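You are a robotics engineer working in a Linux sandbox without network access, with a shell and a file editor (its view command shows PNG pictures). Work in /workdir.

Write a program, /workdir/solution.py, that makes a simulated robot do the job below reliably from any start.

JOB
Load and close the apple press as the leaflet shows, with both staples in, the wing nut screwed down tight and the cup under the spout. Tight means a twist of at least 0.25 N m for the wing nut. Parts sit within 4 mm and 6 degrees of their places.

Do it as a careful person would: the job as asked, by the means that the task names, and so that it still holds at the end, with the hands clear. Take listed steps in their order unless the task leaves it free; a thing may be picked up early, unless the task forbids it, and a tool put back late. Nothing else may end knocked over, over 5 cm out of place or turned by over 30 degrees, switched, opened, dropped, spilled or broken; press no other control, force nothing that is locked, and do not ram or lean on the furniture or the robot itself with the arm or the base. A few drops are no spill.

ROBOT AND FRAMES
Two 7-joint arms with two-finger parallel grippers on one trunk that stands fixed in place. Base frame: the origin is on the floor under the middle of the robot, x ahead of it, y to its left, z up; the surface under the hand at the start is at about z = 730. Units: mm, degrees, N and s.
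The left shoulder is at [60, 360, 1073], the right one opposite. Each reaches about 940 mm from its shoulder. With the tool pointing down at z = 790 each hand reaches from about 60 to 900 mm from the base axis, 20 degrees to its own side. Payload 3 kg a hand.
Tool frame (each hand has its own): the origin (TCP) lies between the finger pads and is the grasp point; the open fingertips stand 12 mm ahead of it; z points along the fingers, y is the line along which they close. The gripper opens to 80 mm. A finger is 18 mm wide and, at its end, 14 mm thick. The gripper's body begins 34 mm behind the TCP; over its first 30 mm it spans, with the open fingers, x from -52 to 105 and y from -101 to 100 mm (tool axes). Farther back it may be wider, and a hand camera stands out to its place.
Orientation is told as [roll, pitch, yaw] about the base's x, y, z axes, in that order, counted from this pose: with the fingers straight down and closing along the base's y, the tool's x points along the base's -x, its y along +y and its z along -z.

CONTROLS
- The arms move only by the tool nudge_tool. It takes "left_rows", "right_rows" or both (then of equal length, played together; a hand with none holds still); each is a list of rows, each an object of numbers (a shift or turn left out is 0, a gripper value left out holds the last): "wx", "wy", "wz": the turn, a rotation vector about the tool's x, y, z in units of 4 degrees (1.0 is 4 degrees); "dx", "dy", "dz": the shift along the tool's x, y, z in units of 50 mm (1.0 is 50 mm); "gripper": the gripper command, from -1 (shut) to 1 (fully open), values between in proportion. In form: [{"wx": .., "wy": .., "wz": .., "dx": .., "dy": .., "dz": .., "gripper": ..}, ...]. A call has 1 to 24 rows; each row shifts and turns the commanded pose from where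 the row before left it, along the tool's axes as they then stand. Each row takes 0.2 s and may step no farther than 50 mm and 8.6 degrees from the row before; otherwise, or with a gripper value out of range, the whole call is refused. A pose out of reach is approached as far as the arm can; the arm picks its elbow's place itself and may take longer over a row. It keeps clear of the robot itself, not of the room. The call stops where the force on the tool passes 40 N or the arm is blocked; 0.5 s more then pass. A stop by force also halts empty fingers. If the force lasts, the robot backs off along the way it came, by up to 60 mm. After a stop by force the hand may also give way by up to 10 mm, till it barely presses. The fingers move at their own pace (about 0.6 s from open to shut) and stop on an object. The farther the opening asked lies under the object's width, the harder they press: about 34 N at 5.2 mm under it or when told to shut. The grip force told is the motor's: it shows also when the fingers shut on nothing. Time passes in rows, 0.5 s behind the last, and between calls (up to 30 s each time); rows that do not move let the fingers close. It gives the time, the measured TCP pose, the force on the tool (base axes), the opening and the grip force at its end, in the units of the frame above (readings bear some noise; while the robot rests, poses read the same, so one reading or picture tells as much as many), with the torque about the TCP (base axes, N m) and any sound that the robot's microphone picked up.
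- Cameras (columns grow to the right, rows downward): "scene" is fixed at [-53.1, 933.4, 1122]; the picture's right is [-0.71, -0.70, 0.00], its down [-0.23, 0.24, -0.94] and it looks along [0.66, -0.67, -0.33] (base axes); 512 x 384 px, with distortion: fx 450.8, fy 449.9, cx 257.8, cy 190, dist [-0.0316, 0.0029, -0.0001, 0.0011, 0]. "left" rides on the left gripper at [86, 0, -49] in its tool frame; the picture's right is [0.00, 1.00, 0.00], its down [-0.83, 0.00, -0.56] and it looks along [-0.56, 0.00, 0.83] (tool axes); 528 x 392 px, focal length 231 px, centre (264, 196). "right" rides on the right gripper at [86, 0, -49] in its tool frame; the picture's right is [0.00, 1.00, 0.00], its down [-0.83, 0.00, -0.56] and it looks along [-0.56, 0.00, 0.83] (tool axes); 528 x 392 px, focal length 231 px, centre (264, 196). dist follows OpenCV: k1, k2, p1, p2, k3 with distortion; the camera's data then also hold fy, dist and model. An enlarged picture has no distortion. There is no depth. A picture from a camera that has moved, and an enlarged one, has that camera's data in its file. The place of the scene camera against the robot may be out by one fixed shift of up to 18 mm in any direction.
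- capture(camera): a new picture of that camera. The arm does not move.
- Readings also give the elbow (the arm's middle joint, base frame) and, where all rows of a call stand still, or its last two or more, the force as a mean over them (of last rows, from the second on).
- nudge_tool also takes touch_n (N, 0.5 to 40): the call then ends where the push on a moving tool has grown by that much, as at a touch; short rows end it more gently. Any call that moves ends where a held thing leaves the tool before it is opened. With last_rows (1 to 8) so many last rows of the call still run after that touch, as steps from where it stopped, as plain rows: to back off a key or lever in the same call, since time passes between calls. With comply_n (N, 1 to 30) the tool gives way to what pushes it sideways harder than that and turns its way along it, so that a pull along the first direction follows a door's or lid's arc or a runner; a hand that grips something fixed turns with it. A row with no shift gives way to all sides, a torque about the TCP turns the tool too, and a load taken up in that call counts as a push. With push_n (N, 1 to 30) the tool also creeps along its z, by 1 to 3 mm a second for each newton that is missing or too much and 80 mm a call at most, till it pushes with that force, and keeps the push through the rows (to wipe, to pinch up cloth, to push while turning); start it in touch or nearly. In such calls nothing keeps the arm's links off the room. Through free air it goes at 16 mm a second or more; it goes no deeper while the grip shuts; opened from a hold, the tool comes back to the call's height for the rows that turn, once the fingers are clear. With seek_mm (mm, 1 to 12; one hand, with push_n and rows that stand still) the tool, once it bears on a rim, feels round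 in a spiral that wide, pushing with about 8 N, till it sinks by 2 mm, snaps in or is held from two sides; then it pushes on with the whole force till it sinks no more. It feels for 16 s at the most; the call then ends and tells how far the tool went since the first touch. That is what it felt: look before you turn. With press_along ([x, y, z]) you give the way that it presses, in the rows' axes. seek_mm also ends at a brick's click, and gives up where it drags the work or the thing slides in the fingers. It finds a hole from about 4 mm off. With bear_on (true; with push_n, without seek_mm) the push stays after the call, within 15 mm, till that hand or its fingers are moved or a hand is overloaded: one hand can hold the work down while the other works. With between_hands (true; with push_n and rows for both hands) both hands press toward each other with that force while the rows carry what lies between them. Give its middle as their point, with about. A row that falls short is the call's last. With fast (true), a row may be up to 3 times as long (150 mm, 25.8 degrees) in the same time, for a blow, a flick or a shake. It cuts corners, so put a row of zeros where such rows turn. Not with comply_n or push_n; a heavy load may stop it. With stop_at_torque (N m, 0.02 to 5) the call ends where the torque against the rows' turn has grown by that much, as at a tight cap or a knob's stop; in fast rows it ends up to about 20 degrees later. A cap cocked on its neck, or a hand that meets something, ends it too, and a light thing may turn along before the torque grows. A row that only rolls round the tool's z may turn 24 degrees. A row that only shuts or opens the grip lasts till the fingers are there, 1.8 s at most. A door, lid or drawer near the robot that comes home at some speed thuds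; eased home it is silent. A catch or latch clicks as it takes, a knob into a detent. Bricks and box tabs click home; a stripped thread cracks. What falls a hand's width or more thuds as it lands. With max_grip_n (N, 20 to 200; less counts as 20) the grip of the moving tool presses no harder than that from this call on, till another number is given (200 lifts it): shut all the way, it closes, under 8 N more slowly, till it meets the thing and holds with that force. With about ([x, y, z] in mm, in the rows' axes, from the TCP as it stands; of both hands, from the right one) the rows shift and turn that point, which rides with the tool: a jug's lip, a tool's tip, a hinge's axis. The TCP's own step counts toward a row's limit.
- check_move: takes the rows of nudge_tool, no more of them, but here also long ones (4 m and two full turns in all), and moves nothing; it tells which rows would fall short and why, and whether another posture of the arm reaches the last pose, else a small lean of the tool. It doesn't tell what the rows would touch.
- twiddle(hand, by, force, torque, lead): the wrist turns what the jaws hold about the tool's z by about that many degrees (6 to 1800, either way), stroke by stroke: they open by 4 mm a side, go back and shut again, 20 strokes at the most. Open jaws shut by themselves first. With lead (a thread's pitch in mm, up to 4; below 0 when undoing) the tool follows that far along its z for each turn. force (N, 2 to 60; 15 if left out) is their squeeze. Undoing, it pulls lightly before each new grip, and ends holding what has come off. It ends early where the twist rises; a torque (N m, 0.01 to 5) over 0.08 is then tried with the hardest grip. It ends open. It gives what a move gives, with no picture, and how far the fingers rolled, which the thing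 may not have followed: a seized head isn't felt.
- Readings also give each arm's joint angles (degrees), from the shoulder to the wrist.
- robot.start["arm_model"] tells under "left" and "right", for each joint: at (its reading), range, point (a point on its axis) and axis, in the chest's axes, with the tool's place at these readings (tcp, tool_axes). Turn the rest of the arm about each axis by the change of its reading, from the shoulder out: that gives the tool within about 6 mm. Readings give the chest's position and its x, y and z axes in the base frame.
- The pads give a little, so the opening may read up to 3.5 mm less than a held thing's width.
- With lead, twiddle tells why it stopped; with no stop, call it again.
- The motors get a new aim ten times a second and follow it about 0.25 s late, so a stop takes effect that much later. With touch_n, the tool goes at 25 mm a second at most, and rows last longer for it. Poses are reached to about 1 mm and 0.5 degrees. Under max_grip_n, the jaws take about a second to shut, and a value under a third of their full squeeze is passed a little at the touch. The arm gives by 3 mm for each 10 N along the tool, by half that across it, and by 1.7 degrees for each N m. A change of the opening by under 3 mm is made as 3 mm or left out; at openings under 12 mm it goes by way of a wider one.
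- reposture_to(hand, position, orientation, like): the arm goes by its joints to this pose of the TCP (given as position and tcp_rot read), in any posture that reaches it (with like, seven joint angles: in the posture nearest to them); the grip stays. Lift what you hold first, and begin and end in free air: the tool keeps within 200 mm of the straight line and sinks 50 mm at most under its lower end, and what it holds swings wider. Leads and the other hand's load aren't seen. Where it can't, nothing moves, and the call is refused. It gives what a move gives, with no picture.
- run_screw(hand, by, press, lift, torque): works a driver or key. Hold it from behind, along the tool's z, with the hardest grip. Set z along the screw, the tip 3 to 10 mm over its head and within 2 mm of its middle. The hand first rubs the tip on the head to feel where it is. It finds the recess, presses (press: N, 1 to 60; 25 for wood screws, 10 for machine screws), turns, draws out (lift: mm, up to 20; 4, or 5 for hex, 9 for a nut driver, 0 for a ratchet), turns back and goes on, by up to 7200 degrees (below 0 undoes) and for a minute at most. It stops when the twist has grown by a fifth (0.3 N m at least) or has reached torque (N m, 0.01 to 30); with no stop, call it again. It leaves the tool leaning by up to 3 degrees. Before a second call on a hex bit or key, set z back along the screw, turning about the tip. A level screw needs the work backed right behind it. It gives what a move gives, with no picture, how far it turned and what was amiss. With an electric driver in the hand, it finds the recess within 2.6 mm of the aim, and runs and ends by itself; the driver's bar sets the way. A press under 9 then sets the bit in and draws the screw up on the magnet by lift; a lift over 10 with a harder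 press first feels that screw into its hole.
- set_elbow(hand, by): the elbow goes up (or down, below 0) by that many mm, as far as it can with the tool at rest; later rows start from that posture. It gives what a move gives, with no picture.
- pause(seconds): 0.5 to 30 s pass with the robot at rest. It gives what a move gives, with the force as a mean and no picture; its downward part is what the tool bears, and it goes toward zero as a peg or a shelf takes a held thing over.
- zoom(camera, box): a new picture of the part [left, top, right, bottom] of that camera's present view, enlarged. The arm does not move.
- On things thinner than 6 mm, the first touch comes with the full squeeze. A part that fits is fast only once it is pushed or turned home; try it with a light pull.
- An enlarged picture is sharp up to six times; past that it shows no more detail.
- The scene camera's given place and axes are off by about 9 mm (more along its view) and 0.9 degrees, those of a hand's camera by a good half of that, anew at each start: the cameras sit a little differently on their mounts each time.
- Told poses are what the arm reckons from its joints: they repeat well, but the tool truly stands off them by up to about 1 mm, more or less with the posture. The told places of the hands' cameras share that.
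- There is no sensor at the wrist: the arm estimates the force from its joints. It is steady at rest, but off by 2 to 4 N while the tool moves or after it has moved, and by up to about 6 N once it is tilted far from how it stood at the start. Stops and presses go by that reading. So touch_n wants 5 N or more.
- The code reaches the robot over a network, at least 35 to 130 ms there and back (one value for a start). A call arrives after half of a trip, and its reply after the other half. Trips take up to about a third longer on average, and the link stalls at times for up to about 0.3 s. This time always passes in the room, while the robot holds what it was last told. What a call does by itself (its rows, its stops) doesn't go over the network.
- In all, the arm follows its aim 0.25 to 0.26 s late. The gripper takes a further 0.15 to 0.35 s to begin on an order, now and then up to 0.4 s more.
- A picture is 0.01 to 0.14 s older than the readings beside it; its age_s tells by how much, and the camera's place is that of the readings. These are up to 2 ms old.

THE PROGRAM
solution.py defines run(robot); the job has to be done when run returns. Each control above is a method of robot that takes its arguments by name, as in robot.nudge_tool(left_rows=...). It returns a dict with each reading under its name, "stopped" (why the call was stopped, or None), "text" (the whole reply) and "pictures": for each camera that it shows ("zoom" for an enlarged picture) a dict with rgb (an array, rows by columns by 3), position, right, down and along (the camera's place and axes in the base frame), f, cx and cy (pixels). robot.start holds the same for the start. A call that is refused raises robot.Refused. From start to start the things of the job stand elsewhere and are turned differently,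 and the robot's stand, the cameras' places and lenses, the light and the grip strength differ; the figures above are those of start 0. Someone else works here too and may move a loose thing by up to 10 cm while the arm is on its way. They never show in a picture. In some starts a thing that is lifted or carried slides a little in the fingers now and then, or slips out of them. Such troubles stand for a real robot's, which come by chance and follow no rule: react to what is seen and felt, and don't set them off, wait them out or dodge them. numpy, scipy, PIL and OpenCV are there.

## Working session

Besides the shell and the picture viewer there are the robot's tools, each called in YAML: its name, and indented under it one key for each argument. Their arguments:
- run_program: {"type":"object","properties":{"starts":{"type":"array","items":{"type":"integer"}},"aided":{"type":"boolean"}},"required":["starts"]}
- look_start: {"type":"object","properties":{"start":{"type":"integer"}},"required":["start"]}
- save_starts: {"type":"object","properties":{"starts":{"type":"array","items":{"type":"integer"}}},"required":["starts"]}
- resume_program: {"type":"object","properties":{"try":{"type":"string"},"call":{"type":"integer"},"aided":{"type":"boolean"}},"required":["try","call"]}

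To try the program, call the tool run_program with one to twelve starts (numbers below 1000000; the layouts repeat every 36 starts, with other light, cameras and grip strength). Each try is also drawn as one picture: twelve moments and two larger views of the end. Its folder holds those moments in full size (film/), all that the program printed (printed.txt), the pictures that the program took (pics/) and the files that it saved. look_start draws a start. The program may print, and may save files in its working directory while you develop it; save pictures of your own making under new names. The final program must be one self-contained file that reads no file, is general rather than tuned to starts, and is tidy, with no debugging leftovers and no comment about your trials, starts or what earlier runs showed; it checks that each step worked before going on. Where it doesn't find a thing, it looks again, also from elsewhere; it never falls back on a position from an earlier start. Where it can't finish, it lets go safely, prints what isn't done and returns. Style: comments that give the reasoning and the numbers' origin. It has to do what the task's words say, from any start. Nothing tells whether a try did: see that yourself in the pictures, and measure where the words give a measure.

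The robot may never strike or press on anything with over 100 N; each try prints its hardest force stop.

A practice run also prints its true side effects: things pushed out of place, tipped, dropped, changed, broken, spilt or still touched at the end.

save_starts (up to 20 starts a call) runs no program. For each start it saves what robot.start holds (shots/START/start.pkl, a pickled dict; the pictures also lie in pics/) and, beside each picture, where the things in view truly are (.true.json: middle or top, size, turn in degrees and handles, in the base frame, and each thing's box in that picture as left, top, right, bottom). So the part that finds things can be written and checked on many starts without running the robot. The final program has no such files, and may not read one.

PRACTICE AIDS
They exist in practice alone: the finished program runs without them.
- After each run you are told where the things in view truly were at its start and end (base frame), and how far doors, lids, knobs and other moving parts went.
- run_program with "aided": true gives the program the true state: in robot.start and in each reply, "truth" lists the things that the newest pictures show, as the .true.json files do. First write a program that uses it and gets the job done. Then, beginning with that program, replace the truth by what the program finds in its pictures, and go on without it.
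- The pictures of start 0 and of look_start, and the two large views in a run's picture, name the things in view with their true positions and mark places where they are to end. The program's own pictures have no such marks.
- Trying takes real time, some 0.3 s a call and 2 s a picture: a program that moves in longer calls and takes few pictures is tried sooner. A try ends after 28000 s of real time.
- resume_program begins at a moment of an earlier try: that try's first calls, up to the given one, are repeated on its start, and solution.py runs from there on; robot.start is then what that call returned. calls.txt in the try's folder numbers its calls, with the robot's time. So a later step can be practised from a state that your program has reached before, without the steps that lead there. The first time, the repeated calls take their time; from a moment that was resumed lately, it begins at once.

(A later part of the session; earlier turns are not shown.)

```bash
cd /workdir; cat dev/src/20_parts.py
```

```text
# ---------------------------------------------------------------- the parts
# Sizes are measured in enlarged pictures of the parts. Each frame lies on the part's
# foot; for half-round parts in the middle of the full circle, the part towards +y.
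# The stand's frame lies on the table under the screw, x towards the spout.

BASE_TOP, SPOUT_FOOT, TRAY_FLOOR, DISC_TOP, SCREW_TOP = 18.0, 70.4, 76.0, 80.0, 248.0
BAG_HEIGHT, BASKET_HEIGHT, LUG_TOP = 74.0, 88.0, 74.0
BOARD_THICKNESS, BLOCK_HEIGHT, PLATE_HEIGHT = 12.0, 22.0, 20.0
STAVE_PITCH, HOLE_X, HOLE_Y, RING_X = 16.15, 95.0, 12.0, 146.0
PRONG, HOLDER_TOP, HOLDER_SEAT = 30.0, 34.0, 31.0


def stand_shape(plain=False):
    return Shape([Solid(box(-109.2, 189.4, -109.4, 109.4, 0, BASE_TOP - 0.6), plain),
                  Solid(lathe([(103, 72), (103, 89.8)], count=48), plain),
                  Solid(box(102, 129, -12, 12, SPOUT_FOOT, 89.8), plain),
                  Solid(lathe([(7.9, DISC_TOP), (7.9, SCREW_TOP - 2.5), (6, SCREW_TOP - 0.5)], count=20))],
                 [circle(radius, BASE_TOP + 0.4, RING_X) for radius in (28.7, 31.3)] + [circle(98.9, 90, count=48)])


def bag_shape():
    profile = [(67, 17, 0), (71, 15, 6), (71.6, 14.8, 20), (71.4, 15, 66), (68.3, 16.1, 71), (65, 17.2, 73.3),
               (60, 21, BAG_HEIGHT)]
    return Shape([Solid(np.vstack([segment(*ring) for ring in profile]))])


def basket_shape():
    staves = [Solid(apply(upright(0, 0, 0, 90 + k * STAVE_PITCH), box(75.3, 83, -8.6, 8.6, 0, BASKET_HEIGHT - 0.2)))
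              for k in range(-5, 6)]
    lugs = [Solid(box(83, 103.8, 4.1, 19.7, 58, LUG_TOP) * [side, 1, 1]) for side in (1, -1)]
    return Shape(staves + lugs, [circle(3.5, LUG_TOP + 0.2, side * HOLE_X, HOLE_Y, 16) for side in (1, -1)])


def staple_shape():
    prongs = [Solid(lathe([(1.1, 0), (2.4, 5), (2.4, PRONG + 1)], y=side * 11.6, count=12)) for side in (1, -1)]
    return Shape(prongs + [Solid(box(-3.5, 3.5, -15.6, 15.6, PRONG + 0.9, PRONG + 6)),
                           Solid(box(-1.9, 1.9, -10.7, 10.7, PRONG + 6, PRONG + 30))])


def holder_shape():
    return Shape([Solid(box(-18, 18, -55, 55, 0, HOLDER_TOP - 0.5)), Solid(box(-28, 28, -60, 60, 0, 2.5))])


def board_shape():
    plank = np.vstack([segment(73.8, 2.2, z) for z in (0, BOARD_THICKNESS - 0.4)])
    return Shape([Solid(plank), Solid(box(-19.6, 19.6, 34.4, 48.5, BOARD_THICKNESS - 0.4, 27.2))])


def block_shape():
    return Shape([Solid(box(-11.7, 11.7, -49.5, 49.5, 0, BLOCK_HEIGHT - 0.4))])


def plate_shape():
    return Shape([Solid(lathe([(44.1, 0), (44.1, 5.6)])), Solid(lathe([(17, 5.6), (17, PLATE_HEIGHT)]))],
                 [circle(8.8, PLATE_HEIGHT + 0.2)])


def nut_shape():
    wings = [Solid(lathe([(radius, side * a), (radius, side * b)], count=16)[:, [2, 0, 1]] + [0, 0, 18])
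             for side in (1, -1) for radius, a, b in ((5.6, 17, 45), (8.4, 45, 58))]
    return Shape([Solid(lathe([(18, 0), (18, 30)]))] + wings, [circle(8, 30.2)])


def cup_shape():
    return Shape([Solid(lathe([(22.9, 0), (27.1, 44.5)]))], [circle(23.9, 44.7)])


def leaflet_shape():
    # An A3 card that leans back on a prop; x runs along its lower edge, y backwards.
    return Shape([Solid(np.vstack([box(-211, 211, -88, -86, 0, 0), box(-211, 211, 58, 60, 258, 258)])),
                  Solid(np.vstack([box(-200, 200, -80, 88, 0, 0), box(-200, 200, 56, 57, 248, 248)]), plain=True)])


# ---------------------------------------------------------------- the gripper and its grips

DOWN = np.diag([-1.0, 1.0, -1.0])  # the tool's axes at roll = pitch = yaw = 0
CAMERA = frame((86, 0, -49), Rotation.from_matrix([[0, -0.827, -0.562], [1, 0, 0], [0, -0.562, 0.827]]).as_matrix())
SIGHT = rot([0, -24, 0])[:, 2]  # the middle of what the camera sees past the fingers

# Tool frame; from the task's figures and from pictures taken by the other hand.
# A finger's y counts from its pad.
FINGER = Shape([Solid(box(-8.6, 8.6, 0, 9.5, -6, 9.6)), Solid(box(-8.6, 8.6, 9.6, 14.5, -6, 9.6)),
                Solid(np.vstack([box(-8.6, 8.6, 8.4, 15.9, -6, -6), box(-11, 11, 17.5, 25, -23.4, -23.4)])),
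                Solid(box(-11, 11, 12.5, 25, -40, -23.4), plain=True)])
HOUSING = Shape([Solid(np.vstack([box(-19, 19, -102, 101, -35, -35), box(-25, 25, -104, 101, -112, -112)])),
                 Solid(box(-52, -28, -17, 17, -77, -40)),
                 Solid(box(74, 108, -14, 14, -70, -33)),
                 Solid(np.vstack([box(74, 80, -5, 5, -68, -56), box(22, 28, -5, 5, -108, -96)])),
                 Solid(lathe([(46, -105), (46, -260)], count=12)),
                 Solid(box(-40, 40, -90, -40, -152, -108))])
FINGER_POINTS = np.vstack([FINGER.surface(4), Solid(box(-9, 9, 0, 14, 9, 12)).surface(4)])  # it touches 12 mm ahead
HOUSING_POINTS = HOUSING.surface(9)


def finger_points(opening):
    one = FINGER_POINTS + [0, opening / 2, 0]
    return np.vstack([one, one * [1, -1, 1]])


def in_hand(points, opening, swell):
    """Which points, in the tool's frame, lie in the gripper, grown by swell."""
    folded = np.c_[points[:, 0], np.abs(points[:, 1]) - opening / 2, points[:, 2]]
    return HOUSING.holds(points, swell) | FINGER.holds(folded, swell)


def tool_axes(heading, lean, roll=0.0):
    """The hand leans towards the heading, the camera on its upper side; below 0 away from it."""
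    return rot([0, 0, heading]) @ rot([roll, 0, 0]) @ rot([0, lean, 0]) @ DOWN


class Grip:
    """A way to hold a part: the tool's frame in the part's. Low cost means a surer hold.

    A grip that is rolled or skewed against the part's faces, which may themselves slant, gets to more
    places. The part may then turn between the pads, so such a grip is not exact: it only serves to move it aside.
    """

    def __init__(self, x, y, tip, heading, lean, width, cost=0.0, roll=0.0, skew=0.0, exact=True, slant=0.0):
        # tip is the height of the fingers' lowest corner: 12 mm ahead of the TCP, 9 mm aside.
        depth = 12 * np.cos(np.radians(lean)) + 9 * abs(np.sin(np.radians(lean)))
        self.tool = frame((x, y, tip + depth), tool_axes(heading + skew, lean, slant + roll))
        self.width, self.lean, self.roll, self.skew, self.rest = width, lean, roll, skew, None
        self.span = width / np.cos(np.radians(skew)) + 18 * np.tan(np.radians([abs(skew), abs(roll)])).sum()
        self.exact = exact and not roll and not skew
        self.cost = cost + abs(lean) / 60 + abs(roll) / 8 + abs(skew) / 18

    def swung(self, pose):
        """Where a skewed grip may turn the part to while the jaws shut."""
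        middle = apply(pose, self.tool[:3, 3])
        return frame(middle, rot([0, 0, self.skew])) @ frame(-middle) @ pose


def bag_grips():
    # Across the bag. At the press the inner finger has to pass the screw, hence off the middle.
    for x, heading, lean in itertools.product((0, 26, -26), (0, 180), (0, 15, -15, 25, -25, 35, 45)):
        back = np.sqrt(72 ** 2 - max(abs(x) - 9, 0) ** 2)
        yield Grip(x, (15 + back) / 2, 46 + max(lean - 30, 0) / 4, heading, lean, back - 15, abs(x) / 40)
    # At the edge of the reach also nearer to an end, where the two faces are askew anyway.
    for x, heading, lean in itertools.product((0, 26, -26, 44, -44), (0, 180), (0, -30, 30, 45)):
        back, wedge = np.sqrt(72 ** 2 - x ** 2), np.degrees(np.arcsin(x / 72)) / 2
        for roll, skew in itertools.product((0, 12, -12, 22, -22), (0, 15, -15, 30, -30)):
            yield Grip(x, (15 + back) / 2, 54, heading, lean, back - 14, abs(x) / 25, roll, skew - wedge, exact=False)


def basket_grips():
    # On the top of one stave; the middle ones carry the half in balance. At the press
    # only 10 mm of it stand above the bag, so the shallow grip is for taking it from there.
    for k, flip, lean in itertools.product(range(-4, 5), (0, 180), (0, -25, 25, 45, 52)):
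        x, y, _ = apply(upright(0, 0, 0, k * STAVE_PITCH), [0, 79.2, 0])
        for depth, cost in ((15, 0), (8.5, 2)):
            yield Grip(x, y, BASKET_HEIGHT - depth, k * STAVE_PITCH + flip, lean, 9, cost + 0.15 * k * k)


def staple_grips():
    # By the tab's narrow sides the gripper's long body passes beside the screw.
    # The more the hand leans, the less of the prongs its camera sees.
    for (x, tip), heading, lean in itertools.product(((2, 11), (-2, 11), (0, 16)), (0, 180), (0, -15, -30, 20, 40)):
        yield Grip(x, 0, PRONG + tip, heading, lean, 22, max(lean, 0) / 40 + (tip - 11) / 20)
    for heading, lean in itertools.product((90, -90), (0, -25, 25, 45)):
        yield Grip(0, 0, PRONG + 11, heading, lean, 5, 1.0)
    # At the edge of the reach, to lay it down nearer by.
    for heading, lean in itertools.product(range(0, 360, 90), (-42, 58)):
        yield Grip(0, 0, PRONG + 13, heading, lean, 5 if heading % 180 else 22, 1.0, exact=False)


def board_grips():
    # By the handle, lengthwise or across.
    for flip, lean in itertools.product((0, 180), (0, -20, 20, -35, 35, 45)):
        yield Grip(0, 41.4, BOARD_THICKNESS + 2, 90 + flip, lean, 39.5)
        for x in (0, 10, -10):
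            yield Grip(x, 41.4, BOARD_THICKNESS + 2, flip, lean, 14.5, 0.2 + abs(x) / 40)


def block_grips():
    for y, heading, lean in itertools.product((0, 14, -14, 26, -26), (90, -90), (0, -20, 20, -35, 35, 45)):
        yield Grip(0, y, 3, heading, lean, 24, abs(y) / 40)
    # Next to the press or the leaflet, the gripper's long body has to turn or tilt away.
    for y, heading, lean, side in itertools.product((0, 32, -32), (90, -90), (0, -35, 35), (1, -1)):
        for roll, skew in ((0, 30), (0, 45), (15, 0), (15, 30), (-15, 30)):
            yield Grip(0, y, 13 if roll else 3, heading, lean, 24, abs(y) / 40, side * roll, side * skew)


def plate_grips():
    for heading, lean in itertools.product(range(0, 360, 30), (0, -20, 20, 35)):
        yield Grip(0, 0, 7.5, heading, lean, 34)


def nut_grips():
    # By the hub; the wings pass out between the fingers up to 40 degrees askew.
    for flip, askew, tip in itertools.product((0, 180), (0, 20, -20, 40, -40), (9, 18)):
        for lean, roll in ((0, 0), (-25, 0), (25, 0), (0, 15), (0, -15)):
            yield Grip(0, 0, tip, flip + askew, lean, 36, abs(askew) / 50 + (tip - 9) / 20, roll, exact=not lean)


def cup_grips():
    # A high grip, a little off the middle, keeps the hand clearer of the spout.
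    for heading in range(0, 360, 15):
        for lean in (0, -15, -28, -40, 20, 40, 58):
            yield Grip(0, 0, 19, heading, lean, 52.5)
        for lean in (0, -10, -21):
            yield Grip(*rot([0, 0, heading])[:2, 0] * -5, 33, heading, lean, 53.5, 0.6)


def pinches(spots, tip, heading, width, slant=0.0, cost=0.0):
    """Grips on a part that has tipped over, at spots which leave room for the other hand."""
    return [Grip(x, y, tip, heading + flip, lean, width, cost, roll, skew, slant=slant * np.cos(np.radians(flip)))
            for (x, y), flip, lean in itertools.product(spots, (0, 180), (0, -20, 20, 40))
            for roll, skew in ((0, 0), (0, 25), (0, -25), (0, 45), (0, -45), (18, 0), (-18, 0))]


class Rest:
    """A way for a part to lie on something level; turn takes it there from upright.

    period is the turn about the vertical after which it looks the same, 0 if it is round, and
    levels are the heights at which its section is telling. The grips are given as it lies.
    """

    def __init__(self, shape, turn, period, levels, grips=()):
        axes = rot(turn)
        self.frame = frame((0, 0, -(shape.corners @ axes[2]).min()), axes)
        self.centred = shifted(self.frame, *-(axes @ shape.middle)[:2])
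        self.period, self.yaws, self.levels = period, range(0, period or 10, 10), levels
        self.choices = list(itertools.product(HANDS, grips := list(grips)))
        for grip in grips:
            grip.tool, grip.rest = inv(self.frame) @ grip.tool, self

    def at(self, x, y, z, yaw):
        """The part's frame when it lies like this, its middle over a point."""
        return upright(x, y, z, yaw) @ self.centred

    def tilt(self, pose):
        return tilt_of(pose @ inv(self.frame))


class Kind:
    """A sort of part. tint is its colour against the table's (see View.tints); its first rest is upright."""

    def __init__(self, name, shape, count, tint, upright_rest, *other_rests):
        self.name, self.shape, self.count, self.tint = name, shape, count, tint
        self.upright = Rest(shape, (0, 0, 0), *upright_rest)
        self.rests = [self.upright] + [Rest(shape, *rest) for rest in other_rests]
        self.points = shape.surface(9)
        self.core = np.vstack([0.6 * solid.surface(9) + 0.4 * solid.middle for solid in shape.solids])


FINGERTIP = Kind("finger", FINGER, 2, None, (360, ()))
GRIPPER = Kind("gripper", HOUSING, 2, None, (360, ()))
STAND = Kind("stand", stand_shape(), 1, (1.1, 0.18), (360, (17, 86)))
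RING = Kind("ring", stand_shape(plain=True), 1, None, (360, ()))  # the stand, seen by the mark for the cup
LEAFLET = Kind("leaflet", leaflet_shape(), 1, None, (360, (2,)))
LEAFLET.upright.yaws = range(-120, -55, 5)  # it faces its reader
HOLDER = Kind("staple holder", holder_shape(), 1, (0.23, 0.38), (180, (33,)))
BAG = Kind("bag", bag_shape(), 2, (0.12, 0.26), (360, (25, 62), bag_grips()),
           ((90, 0, 0), 360, (20,), pinches([(30, -37), (-30, -37)], 18, 0, BAG_HEIGHT)),
           ((-90, 0, 0), 360, (54,), pinches([(30, 37), (-30, 37)], 27, 0, BAG_HEIGHT)))
BASKET = Kind("basket half", basket_shape(), 2, (0.25, 0.25), (360, (40, 86), basket_grips()),
              ((-90, 0, 0), 360, (6, 72), pinches([(79, 25)], 64, 90, 10, 9) + pinches([(-79, 25)], 64, 90, 10, -9)),
              ((90, 0, 0), 360, (10, 74), pinches([(HOLE_X + 1, -66), (-HOLE_X - 1, -66)], 2, 0, 16)),
              ((0, 180, 0), 360, (40, 86), [grip for grip in basket_grips() if grip.cost < 1.1 and abs(grip.lean) < 50]))
STAPLE = Kind("staple", staple_shape(), 2, (0.25, 0.6), (180, (PRONG + 3,), staple_grips()),
              ((0, 90, 0), 360, (5,), pinches([(PRONG - 1, 0)], 1, 0, 31) + pinches([(14, 0)], 1, 0, 28, cost=1)
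               + pinches([(PRONG + 20, 0)], 1, 0, 22, cost=1)))
BOARD = Kind("board", board_shape(), 2, (0.15, 0.29), (360, (11,), board_grips()),
             ((154, 0, 0), 360, (22,), pinches([(0, -37)], 13, 0, 72, -13)))
BLOCK = Kind("block", block_shape(), 4, (0.25, 0.15), (180, (21,), block_grips()),
             ((0, 90, 0), 180, (23,), pinches([(11, 34), (11, -34)], 4, 90, BLOCK_HEIGHT)))
PLATE = Kind("thrust plate", plate_shape(), 1, (-0.55, 0.13), (0, (5,), plate_grips()),
             ((180, 0, 0), 0, (19,)))  # upside down it shows only its disc, which is wider than the jaws open
NUT = Kind("wing nut", nut_shape(), 1, (0.9, 0.08), (180, (18,), nut_grips()),
           ((90, 0, 0), 360, (18,), pinches([(33, -18), (-33, -18)], 7, 0, 11) + pinches([(50, -18), (-50, -18)], 7, 0, 17)
            + pinches([(0, -15)], 7, 0, 30) + pinches([(0, -1)], 7, 90, 36, cost=1)),
           ((180, 0, 0), 180, (12,), pinches([(33, 0), (-33, 0)], 2, 0, 11) + pinches([(0, 0)], 9, 0, 36)))
CUP = Kind("cup", cup_shape(), 1, (-0.02, -0.07), (0, (43,), cup_grips()),
           ((0, 84.6, 0), 360, (25,), pinches([(13, 0)], 14, 0, 49)),
           ((0, 180, 0), 0, (43,), [grip for heading in (0, 60, 120) for grip in pinches([(0, 0)], 27, heading, 48)]))


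class Thing:
    """A part and where it is believed to be; place is set once it sits on the press."""

    def __init__(self, kind, pose):
        self.kind, self.pose, self.place, self.detours = kind, pose, None, 0

    def middle(self):
        return apply(self.pose, self.kind.shape.middle)

    @property
    def rest(self):
        return min(self.kind.rests, key=lambda rest: rest.tilt(self.pose))

    def slack(self, shift):
        """The spread (see Body) if it may be off by about this much. What lies level is kept level."""
        turn, askew = min(shift, 60 * shift / self.kind.shape.radius), self.rest.tilt(self.pose) > 0.01
        return shift, shift, askew, askew, askew, turn if self.rest.period or askew else 0

    def reach(self, eye, rays):
        """How far each ray from the eye gets before it comes within 1 mm of the thing."""
        reach = np.full(len(rays), np.inf)
        near = norm(np.cross(rays, self.middle() - eye), axis=1) < self.kind.shape.radius + 1
        if near.any():
            reach[near] = self.kind.shape.reach(apply(inv(self.pose), eye), rays[near] @ self.pose[:3, :3], 1.0)
        return reach


def fingers_at(tool, opening):
    return [Thing(FINGERTIP, tool @ upright(0, 0, 0, yaw) @ frame((0, opening / 2, 0))) for yaw in (0, 180)]


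class Place:
    """Where a part goes, in the stand's frame.

    It comes in level from the offset entry, at the height rise above the place, and
    then sinks. It may stop short by fall: where the fingers find no room, or the thread begins.
    """

    def __init__(self, kind, pose, entry=(0, 0), rise=20.0, fall=0.0, period=None):
        self.kind, self.pose, self.entry, self.rise, self.fall = kind, pose, entry, rise, fall
        self.period = kind.upright.period if period is None else period

    def poses(self):
        return [self.pose @ upright(0, 0, 0, yaw) for yaw in range(0, 360, self.period or 30)]


def leaflet_steps():
    """The leaflet's steps 2 to 10; x and y are scaled off its view from above."""
    boards = DISC_TOP + BAG_HEIGHT
    lower = boards + BOARD_THICKNESS
    upper = lower + BLOCK_HEIGHT
    plate = upper + BLOCK_HEIGHT
    nut = plate + PLATE_HEIGHT
    sides = (1, -1)
    # The bags go a little further out, since the basket can only push them inwards.
    return [[Place(BAG, upright(0, 0.8 * s, DISC_TOP, 90 - 90 * s), (0, 45 * s), 25) for s in sides],
            [Place(BASKET, upright(0, 0, TRAY_FLOOR, 90 - 90 * s), (0, 60 * s), 30, fall=8) for s in sides],
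            [Place(STAPLE, upright(HOLE_X * s, 0, TRAY_FLOOR + LUG_TOP - PRONG, 0), (15 * s, 0), PRONG + 8)
             for s in sides],
            [Place(BOARD, upright(0, 0, boards, 90 - 90 * s), (0, 40 * s), 42) for s in sides],
            [Place(BLOCK, upright(40 * s, 0, lower, 0), (20 * s, 0), 28) for s in sides],
            [Place(BLOCK, upright(0, 30 * s, upper, 90), (0, 25 * s), 15) for s in sides],
            [Place(PLATE, upright(0, 0, plate, 0), rise=SCREW_TOP - plate + 8)],
            [Place(NUT, upright(0, 0, nut, 0), rise=SCREW_TOP - nut + 8, fall=SCREW_TOP - nut - 6, period=0)],
            [Place(CUP, upright(RING_X, 0, BASE_TOP, 0), (16, 0), 4)]]
```

```bash
cd /workdir; cat dev/src/50_vision.py
```

```text
# ---------------------------------------------------------------- measuring in pictures

FAR = 5000.0  # the depth of a pixel that shows nothing known
# From red, green and blue to brightness and two colour contrasts that are near 0 on warm grey.
OPPONENTS = np.float32([[0.33, 1.2, 0], [0.34, -1.35, 1.2], [0.33, 0, -1.45]])
DRAWS = np.vstack([np.zeros(6), np.random.default_rng(0).normal(size=(799, 6))])  # trial steps of a search


def sample(image, pixels):
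    """The image's values at an array of pixels; 0 outside it."""
    shape = pixels.shape[:-1] + image.shape[2:]
    if not pixels.size:
        return np.zeros(shape)
    return cv2.remap(image, np.float32(pixels).reshape(len(pixels), -1, 2), None, cv2.INTER_LINEAR).reshape(shape)


def doubled(normals):
    """Directions with their angle doubled, so that both signs of a contrast count alike."""
    x, y = normals[..., 0], normals[..., 1]
    return np.stack([x * x - y * y, 2 * x * y], -1)


def edges_of(colours):
    """Two fields of doubled directions: the edges' energy, and thin edges of strength 0 to 1."""
    dx, dy = (cv2.Sobel(colours, cv2.CV_32F, *order) / 8 for order in ((1, 0), (0, 1)))
    energy = np.dstack([(dx * dx - dy * dy).sum(2), (2 * dx * dy).sum(2)])
    size = norm(energy, axis=2) + 1e-6
    slope, angle = np.sqrt(size), np.arctan2(energy[..., 1], energy[..., 0]) / 2
    crest = cv2.Canny(np.int16(100 * slope * np.cos(angle)), np.int16(100 * slope * np.sin(angle)), 1, 1, L2gradient=True)
    return energy, energy * ((crest > 0) * strength(slope, cv2.GaussianBlur(colours[..., 0], (0, 0), 2)) / size)[..., None]


def strength(slope, brightness):
    """0 for the grain and the table's mottling (under 1.5 % a pixel), 1 for a plain edge (5 %)."""
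    return np.clip((slope / (brightness + 30) - 0.015) / 0.035, 0, 1)


def spread_out(thin, blur):
    """Thin edges blurred so that they keep their strength in their middle."""
    return cv2.GaussianBlur(thin, (0, 0), blur) * np.float32(blur * np.sqrt(2 * np.pi))


class Camera:
    """How a hand camera truly sits against its told place, and the tint of the table in it."""

    def __init__(self):
        self.pose = np.eye(4)
        self.tint = None


class View:
    """A hand camera's picture, with the fingers that stand in it."""

    def __init__(self, picture, camera, tool, opening):
        self.camera, self.tool, self.fingers = camera, tool, fingers_at(tool, opening)
        axes = np.array([picture["right"], picture["down"], picture["along"]]).T
        self.told = frame(picture["position"], Rotation.from_matrix(axes).as_matrix())
        self.focal, self.centre = picture["f"], np.array([picture["cx"], picture["cy"]]) - 0.5
        self.colours = cv2.GaussianBlur(np.float32(picture["rgb"]), (0, 0), 0.8) @ OPPONENTS
        self.energy, self.thin = edges_of(self.colours)
        self.blurred, self.likenesses = {}, {}
        self.inside = np.pad(np.full(np.subtract(self.colours.shape[:2], 6), 255, np.uint8), 3)  # all but the border

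    @cached_property
    def free(self):
        """The part of the picture that is inside, and not behind the gripper's body or its fingers."""
        mask = self.inside.copy()
        cv2.fillConvexPoly(mask, self.hull(apply(self.tool, box(-20, 20, -100, 100, -60, -34))), 0)
        for finger in self.fingers:
            for solid in FINGER.solids:
                corners = solid.corners[:, None] + 1.2 * box(-1, 1, -1, 1, -1, 1)
                cv2.fillConvexPoly(mask, self.hull(apply(finger.pose, corners.reshape(-1, 3))), 0)
        return mask

    @property
    def pose(self):
        return self.told @ self.camera.pose

    @property
    def tints(self):
        """Red against green and green against blue, as logarithms: shade hardly changes them."""
        logs = np.log(self.colours @ inv(OPPONENTS) + 6)
        return cv2.GaussianBlur(logs[..., :2] - logs[..., 1:], (0, 0), 1.0)

    def hull(self, points):
        return cv2.convexHull(np.int32(np.rint(self.project(points))))

    def depths(self, things):
        """For each pixel how far off the nearest of the things is; 0 where the view is not free."""
        pixels = np.mgrid[:self.free.shape[0]:2, :self.free.shape[1]:2][::-1].transpose(1, 2, 0) + 0.5
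        rays = np.dstack([(pixels - self.centre) / self.focal, np.ones(pixels.shape[:2])]) @ self.pose[:3, :3].T
        rays = (rays / norm(rays, axis=2, keepdims=True)).reshape(-1, 3)
        depths = np.min([np.full(len(rays), FAR)] + [thing.reach(self.pose[:3, 3], rays) for thing in things], 0)
        depths = cv2.resize(np.float32(depths).reshape(pixels.shape[:2]), self.free.shape[::-1], interpolation=0)
        return (self.free > 0) * cv2.erode(depths, np.ones((3, 3)))

    def sees(self, points, scene, mask):
        """Which points lie within the mask and behind nothing of the scene."""
        seen, eye = sample(mask, self.project(points)) == 255, self.pose[:3, 3]
        distance = norm(points - eye, axis=1)
        rays = (points - eye) / distance[:, None]
        for thing in scene:
            if seen.any():
                seen[seen] = thing.reach(eye, rays[seen]) > distance[seen] - 0.4
        return seen

    def project(self, points):
        local = apply(inv(self.pose), points)
        return local[..., :2] / np.maximum(local[..., 2:], 1.0) * self.focal + self.centre

    def rates(self, points, pivot):
        """How the points' pixels move with three shifts (per mm) and three turns (per degree) of the pivot."""
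        axes = self.pose[:3, :3].T @ pivot[:3, :3]
        local = apply(inv(self.pose), points)
        turns = np.cross(axes.T, (local - apply(inv(self.pose), pivot[:3, 3]))[:, None]) * np.radians(1)
        moves = np.concatenate([np.broadcast_to(axes.T, turns.shape), turns], 1) / local[:, None, 2:]
        return self.focal * (moves[..., :2] - moves[..., 2:] * (local[:, :2] / local[:, 2:])[:, None])

    def trace(self, thing, scene):
        """What is in sight of a thing's outline: points some 3 pixels apart, their pixels and normals."""
        points, directions = thing.kind.shape.outline(apply(inv(thing.pose), self.pose[:3, 3]), 3 / self.focal)
        points, directions = apply(thing.pose, points), directions @ thing.pose[:3, :3].T
        seen = self.sees(points, besides(scene, thing), self.inside if thing.kind is FINGERTIP else self.free)
        points, pixels = points[seen], self.project(points[seen])
        normals = (self.project(points + 0.1 * directions[seen]) - pixels)[:, ::-1] * [1, -1]
        return points, pixels, normals / (norm(normals, axis=1)[:, None] + 1e-9)

    def agreement(self, pixels, normals, blur):
        """How well edges within about blur pixels run across the normals, summed over the last axis."""
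        if blur not in self.blurred:
            self.blurred[blur] = np.int16(1000 * spread_out(self.thin, blur))  # half the memory
        return np.clip((sample(self.blurred[blur], pixels) * doubled(normals / 1000 ** 0.5)).sum(-1), 0, 1).sum(-1)

    def edges(self, pixels, normals, reach):
        """How far along each normal the likeliest edge within reach lies, and its strength."""
        steps = np.arange(-int(reach) - 2.0, int(reach) + 3)
        across = pixels[:, None] + steps[:, None] * normals[:, None]
        along = np.array([-1.5, 0, 1.5])[:, None] * (normals[:, ::-1] * [1, -1])[:, None, None]
        energy = sample(self.energy, across[:, :, None] + along).mean(2)
        slope = np.sqrt(np.maximum((energy * doubled(normals)[:, None]).sum(2), 0))
        before, peak, after = slope[:, :-2], slope[:, 1:-1], slope[:, 2:]
        places = steps[1:-1] + np.clip(0.5 * (after - before) / np.maximum(2 * peak - before - after, 1e-6), -0.5, 0.5)
        strong = strength(peak, sample(self.colours, across[:, 1:-1])[..., 0]) * ((peak >= before) & (peak > after))
        best = np.arange(len(pixels)), (strong * peak ** 0.3 * np.exp(-(places / reach) ** 2)).argmax(1)
        return places[best], strong[best]

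    def likeness(self, kind):
        """0 to 1: the kind's hue within some 20 degrees, at half its saturation or more; for print, many edges."""
        if kind not in self.likenesses and kind.tint is None:
            self.likenesses = {kind: np.minimum(cv2.GaussianBlur(norm(self.thin, axis=2), (0, 0), 7) * 12, 1)}
        elif kind not in self.likenesses:
            tint = (self.tints - self.camera.tint) @ np.complex64([1, 1j]) / complex(*kind.tint)
            hue, saturation = np.angle(tint, deg=True) / 22, (np.abs(tint) - 0.25) / 0.35
            self.likenesses = {kind: np.float32(np.exp(-hue ** 2) * np.clip(saturation, 0, 1))}
        return self.likenesses[kind]


class Body:
    """Things, or a camera, that may be off as one: by about spread, three shifts and three turns of the pivot."""

    def __init__(self, members, spread, pivot=None):
        self.members, self.spread = members, np.array(spread, float)
        self.pivot = frame(members[0].middle()) if pivot is None else pivot
        self.moved = np.zeros(6)  # in units of the spread

    def move(self, step):
        change = self.pivot @ twist(step * self.spread) @ inv(self.pivot)
        for member in self.members:
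            member.pose = change @ member.pose
        self.pivot = change @ self.pivot
        self.moved += step


def level(shift, turn):
    """The spread of a thing that stands on something level."""
    return shift, shift, 0, 0, 0, turn


def mount(camera):
    """The task gives a hand camera's place and axes as off by about 5 mm and 0.5 degrees."""
    return Body([camera], (3, 3, 3, 0.35, 0.35, 0.35), camera.pose)


def sightings(views, bodies, scene):
    """For each outline that the bodies move: its view, pixels and normals, and the pixels' rates."""
    slots = {member: k for k, body in enumerate(bodies) for member in body.members}
    spreads = np.array([body.spread for body in bodies])[..., None]
    for view in views:
        for thing in [member for member in slots if isinstance(member, Thing)] + view.fingers * (view.camera in slots):
            points, pixels, normals = view.trace(thing, scene)
            if len(points):
                rates = np.zeros((len(points), len(bodies), 6, 2))
                if thing in slots:
                    rates[:, slots[thing]] = view.rates(points, bodies[slots[thing]].pivot)
                if view.camera in slots:
                    rates[:, slots[view.camera]] = -view.rates(points, view.pose)
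                yield view, pixels, normals, (rates * spreads).reshape(len(points), -1, 2)


def search(views, body, scene):
    """Moves the body, coarse to fine, to where its outline meets the most edges."""
    for share in (1.0, 0.4, 0.15):
        steps, score, count = share * DRAWS * (body.spread > 0), 0.0, 1e-6
        for view, pixels, normals, rates in sightings(views, [body], scene):
            blur = 1.5 * 2 ** np.clip(np.rint(np.log2(share * np.median(norm(rates, axis=(1, 2))) / 5)), 0, 3)
            score += view.agreement(pixels[::3] + np.tensordot(steps, rates[::3], (1, 1)), normals[::3], blur)
            count += len(pixels[::3])
        body.move(steps[np.argmax(score / count - 0.004 * ((body.moved + steps) ** 2).sum(1))])


def refine(views, bodies, scene, reaches=(3.0, 2.0, 1.5)):
    """Least squares of the outlines against the nearest edges, for all bodies together."""
    for reach in reaches:
        rows = np.vstack([np.zeros((0, 6 * len(bodies) + 2))] + [
            np.column_stack([np.einsum("nki,ni->nk", rates, normals), *view.edges(pixels, normals, reach)])
            for view, pixels, normals, rates in sightings(views, bodies, scene)])
        rates, offsets, weights = rows[:, :-2], rows[:, -2], rows[:, -1]
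        moved = np.concatenate([body.moved for body in bodies])
        step = np.zeros_like(moved)
        for _ in range(5):
            # Neighbouring points share the model's errors, so each counts as 2 pixels unsure.
            weighted = rates.T * weights / (1 + (2 * (offsets - rates @ step) / reach) ** 2) ** 2 / 2.0 ** 2
            step = np.linalg.solve(weighted @ rates + np.eye(len(step)), weighted @ offsets - moved)
        for body, part in zip(bodies, step.reshape(-1, 6)):
            body.move(part)


def fit(views, body, scene):
    search(views, body, scene)
    refine(views, [body], scene)


def support(views, things, scene):
    """The share of the things' outlines in sight that lies on edges, and the number of their points."""
    found, count = 0.0, 0
    for view, thing in itertools.product(views, things):
        _, pixels, normals = view.trace(thing, scene)
        if len(pixels):
            offsets, weights = view.edges(pixels, normals, 2.0)
            found += weights @ np.exp(-(offsets / 1.5) ** 2)
            count += len(pixels)
    return found / max(count, 1), count


def locate(views, things, scene, spreads, pivot=None, starts=None, least=25, margin=0.04):
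    """Fits things that move as one and tells the support of the fit; None with no more than least points in sight.

    It tries each of the spreads from each start of the first thing. A later fit has to be better
    than an earlier one by the margin, and by more the fewer points it rests on and the farther it went.
    """
    kept, own = things[0].pose, [inv(things[0].pose) @ thing.pose for thing in things]
    best, result = -np.inf, None

    def put(pose):
        for thing, relative in zip(things, own):
            thing.pose = pose @ relative

    for spread, start in itertools.product(spreads, starts or [kept]):
        put(start)
        body = Body(things, spread, pivot)
        fit(views, body, scene)
        share, count = support(views, things, scene)
        merit = share - 0.006 * body.moved @ body.moved
        if count > least and merit > best + margin + 4 / count:
            best, result, kept = merit, share, things[0].pose
    put(kept)
    return result


def calibrate(views, camera):
    """Finds how a camera sits from the fingers in its views.

    A fit pulls in from some 6 mm across the view and 14 mm along it. The starts cover
    four times the error that the task gives, which is greatest along the view.
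    """
    fits = []
    for start in itertools.product((-4, 4), (-8, 0, 8), (-24, -8, 8, 24)):
        camera.pose = frame(start)
        for _ in range(2):
            fit(views, mount(camera), [])
        fits.append((sum(support([view], view.fingers, [])[0] for view in views), camera.pose))
    camera.pose = max(fits, key=lambda pair: pair[0])[1]


# ---------------------------------------------------------------- finding things

CELL = 3.0  # of the maps from above: about two pixels in the survey
FOUND = 0.73  # the merit of a part is over 0.8, that of a likeness on other things under 0.7
LEVEL = 6.0  # a fit that is free to tilt does so by up to 5 degrees on a part that lies level
WORKSPACE = np.array([[150.0, -660.0], [1050.0, 1020.0]])  # the corners of what the hands reach over the table


def grid_over(window, z):
    x, y = np.meshgrid(*(np.arange(low, high, CELL) for low, high in window.T))
    return np.dstack([x, y, np.full_like(x, z)])


def overhead(views, depths, layers, grid):
    """The mean of the views' layers over a level grid. What lies at that height lines up, all else blurs."""
    total, weights = 0.0, 0.1
    for view, depth in zip(views, depths):
        pixels, eye = np.float32(view.project(grid)), view.pose[:3, 3]
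        distance = norm(np.float32(grid - eye), axis=2)
        weight = np.float32((sample(depth, pixels) > distance) * ((grid[..., 2] - eye[2]) / distance) ** 2)[..., None]
        total, weights = total + weight * layers(view, pixels), weights + weight
    return total / weights


def table_tint(views):
    """Most of what the survey sees in the middle of the workspace is bare table."""
    grid = grid_over(WORKSPACE + [[150, 310], [-150, -420]], TABLE)
    return np.median(np.vstack([sample(view.tints, view.project(grid))[sample(view.free, view.project(grid)) > 0]
                                for view in views]), 0)


def table_outline(views):
    """The hull of the largest patch that has the table's tint."""
    grid = grid_over(WORKSPACE, TABLE)
    bare = overhead(views, [view.depths([]) for view in views], lambda view, pixels: norm(
        sample(view.tints, pixels) - view.camera.tint, axis=2, keepdims=True) < 0.06, grid)[..., 0] > 0.6
    bare = cv2.morphologyEx(np.uint8(bare), cv2.MORPH_OPEN, np.ones((7, 7)))
    patches = cv2.findContours(bare, cv2.RETR_EXTERNAL, cv2.CHAIN_APPROX_SIMPLE)[0]
    return cv2.convexHull(max(patches, key=cv2.contourArea))[:, 0] * CELL + WORKSPACE[0]


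def stencil(kind, pose, z):
    """A section of the part to match against maps of its colour and of edges; a perfect match gives 2."""
    size = CELL * int(kind.shape.radius / CELL + 5)
    grid = grid_over(np.array([[-size, -size], [size + 1, size + 1]]), z)
    inside = np.float32(kind.shape.holds(apply(inv(pose), grid), 1.2))
    around = cv2.dilate(inside, np.ones((7, 7))) - cv2.dilate(inside, np.ones((3, 3)))
    rim = edges_of(cv2.GaussianBlur(inside, (0, 0), 0.8)[..., None].repeat(3, 2))[0]
    return np.dstack([inside / inside.sum() - 0.6 * around / around.sum(), rim / norm(rim, axis=2).sum()])


def overlap(first, second):
    """Whether the first thing would reach into the second. Parts do sink into the stand, and prongs into holes."""
    core = first.kind.core[first.kind.core[:, 2] > PRONG] if first.kind is STAPLE else first.kind.core
    inside = second.kind.shape.holds(apply(inv(second.pose) @ first.pose, core), 0.0)
    return second.kind is not STAND and inside.mean() > 0.06


class Finder:
    """Looks in some views for a kind of part besides the known things, within a window of the table."""

    STEP = 8.0  # between the heights at which a fallen part is looked for

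    def __init__(self, views, kind, known, table, window):
        self.views, self.kind, self.known, self.window = views, kind, known, window
        self.depths, self.relief, self.maps = [view.depths(known) for view in views], Relief(known), {}
        grid = grid_over(window, TABLE)
        inside = cv2.fillConvexPoly(np.zeros(grid.shape[:2], np.uint8), np.int32((table - window[0]) / CELL), 1)
        self.inside = cv2.erode(inside, np.ones((7, 7)))[..., None]
        self.floor = np.float32(self.relief.under(grid, 0) - TABLE)

    def map_at(self, z):
        """The part's colour and the edges at a height above the table."""
        def layers(view, pixels):
            edges = spread_out(edges_of(sample(view.colours, pixels))[1], 1.2)
            return np.dstack([sample(view.likeness(self.kind), pixels), edges])

        z = 2 * round(z / 2)
        if z not in self.maps:
            self.maps[z] = np.float16(overhead(self.views, self.depths, layers, grid_over(self.window, TABLE + z)))
        return np.float32(self.inside * self.maps[z])

    def guesses(self, rest, lifts, count):
        """The likeliest frames of the part in this rest, lifted off the table by one of the lifts."""
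        stencils = [[stencil(self.kind, rest.at(0, 0, 0, yaw), z) for z in rest.levels] for yaw in rest.yaws]
        border, shape = len(stencils[0][0]) // 2, (len(rest.yaws), *self.floor.shape)
        # A part can only lie as high as something near it holds it up.
        highest = cv2.dilate(self.floor, cv2.getStructuringElement(cv2.MORPH_ELLIPSE, (2 * border - 9,) * 2))
        scores, heights = np.zeros(shape, np.float16), np.zeros(shape, np.float16)
        for lift in lifts:
            room, held_up = (self.floor < lift + self.STEP)[..., None], lift < highest + self.STEP / 2
            maps = [cv2.copyMakeBorder(room * self.map_at(lift + z), *[border] * 4, cv2.BORDER_CONSTANT) for z in rest.levels]
            for best, height, sections in zip(scores, heights, stencils):
                score = held_up * np.mean([cv2.matchTemplate(*pair, cv2.TM_CCORR) for pair in zip(maps, sections)], 0)
                height[score > best] = lift
                np.maximum(score, best, out=best)
        for _ in range(count):
            turn, row, column = best = np.unravel_index(scores.argmax(), scores.shape)
            yield rest.at(*(self.window[0] + CELL * np.array([column, row])), TABLE + float(heights[best]), rest.yaws[turn])
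            turns = np.arange(turn - 4, turn + 5) % len(scores)
            scores[turns, max(row - 6, 0):row + 7, max(column - 6, 0):column + 7] = 0

    def level_fits(self, pose):
        guess = Thing(self.kind, pose)
        turn = 6 if guess.rest.period else 0
        search(self.views, Body([guess], level(5 + self.kind.shape.radius / 15, turn)), self.known)
        # A basket half also matches well when it is turned by one stave.
        for staves in (0, 1, -1) if guess.rest is BASKET.upright else (0,):
            thing = Thing(self.kind, guess.pose @ upright(0, 0, 0, staves * STAVE_PITCH))
            refine(self.views, [Body([thing], level(4, turn))], self.known)
            yield thing

    def free_fit(self, pose):
        thing = Thing(self.kind, pose)
        for spread in ((5, 5, 6, 14, 14, 8), (3, 3, 3, 5, 5, 4)):
            fit(self.views, Body([thing], spread), self.known)
        return thing

    def merit(self, thing):
        """Mainly the outline's support, and the share of the surface in sight that has the right colour."""
        share, count = support(self.views, [thing], self.known)
        points = apply(thing.pose, self.kind.points)
        colours = np.concatenate([sample(view.likeness(self.kind), view.project(points[view.sees(points, self.known, view.free)]))
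                                  for view in self.views])
        return share * count / (count + 15) + 0.4 * colours.sum() / (len(colours) + 1)

    def held_up(self, thing):
        """Whether the thing lies on something, and not in it."""
        gap = self.relief.clearance([thing.pose], self.kind.points, 4)[0]
        return gap < 5 and apply(thing.pose, self.kind.shape.corners)[:, 2].min() > TABLE - 5

    def candidates(self, seats, fallen):
        """Fitted parts, each with how much less it counts: a fit that is free to tilt matches more easily."""
        for pose in seats:
            thing = Thing(self.kind, pose)
            refine(self.views, [Body([thing], thing.slack(2))], self.known)
            yield thing, 0.0
        for rest in self.kind.rests if fallen else self.kind.rests[:1]:
            if rest is not STAPLE.upright:
                for pose in self.guesses(rest, [0], 4 if fallen else 2 * self.kind.count + 4):
                    yield from ((thing, 0.0) for thing in self.level_fits(pose))
            for pose in self.guesses(rest, np.arange(0, self.floor.max() + self.STEP, self.STEP), 8) if fallen else ():
                thing = self.free_fit(pose)
                lying = thing.pose @ inv(thing.rest.centred)
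                if tilt_of(lying) < LEVEL and abs(lying[2, 3] - TABLE) < 4:
                    yield from ((thing, 0.0) for thing in self.level_fits(thing.rest.at(*lying[:2, 3], TABLE, yaw_of(lying))))
                elif self.held_up(thing):
                    yield thing, 0.06

    def find(self, seats=(), fallen=False):
        """The parts in sight, the surest first: upright on the table or at one of the seats, or if fallen, anyhow."""
        ranked = [(self.merit(thing) - doubt, thing) for thing, doubt in self.candidates(seats, fallen)]
        found, least = [], FOUND - 0.15 * (self.kind is CUP)  # the white cup gains little by its colour
        for merit, thing in sorted(ranked, key=lambda pair: -pair[0]):
            if merit > least and not any(overlap(thing, other) for other in self.known + found):
                found.append(thing)
        return found
```

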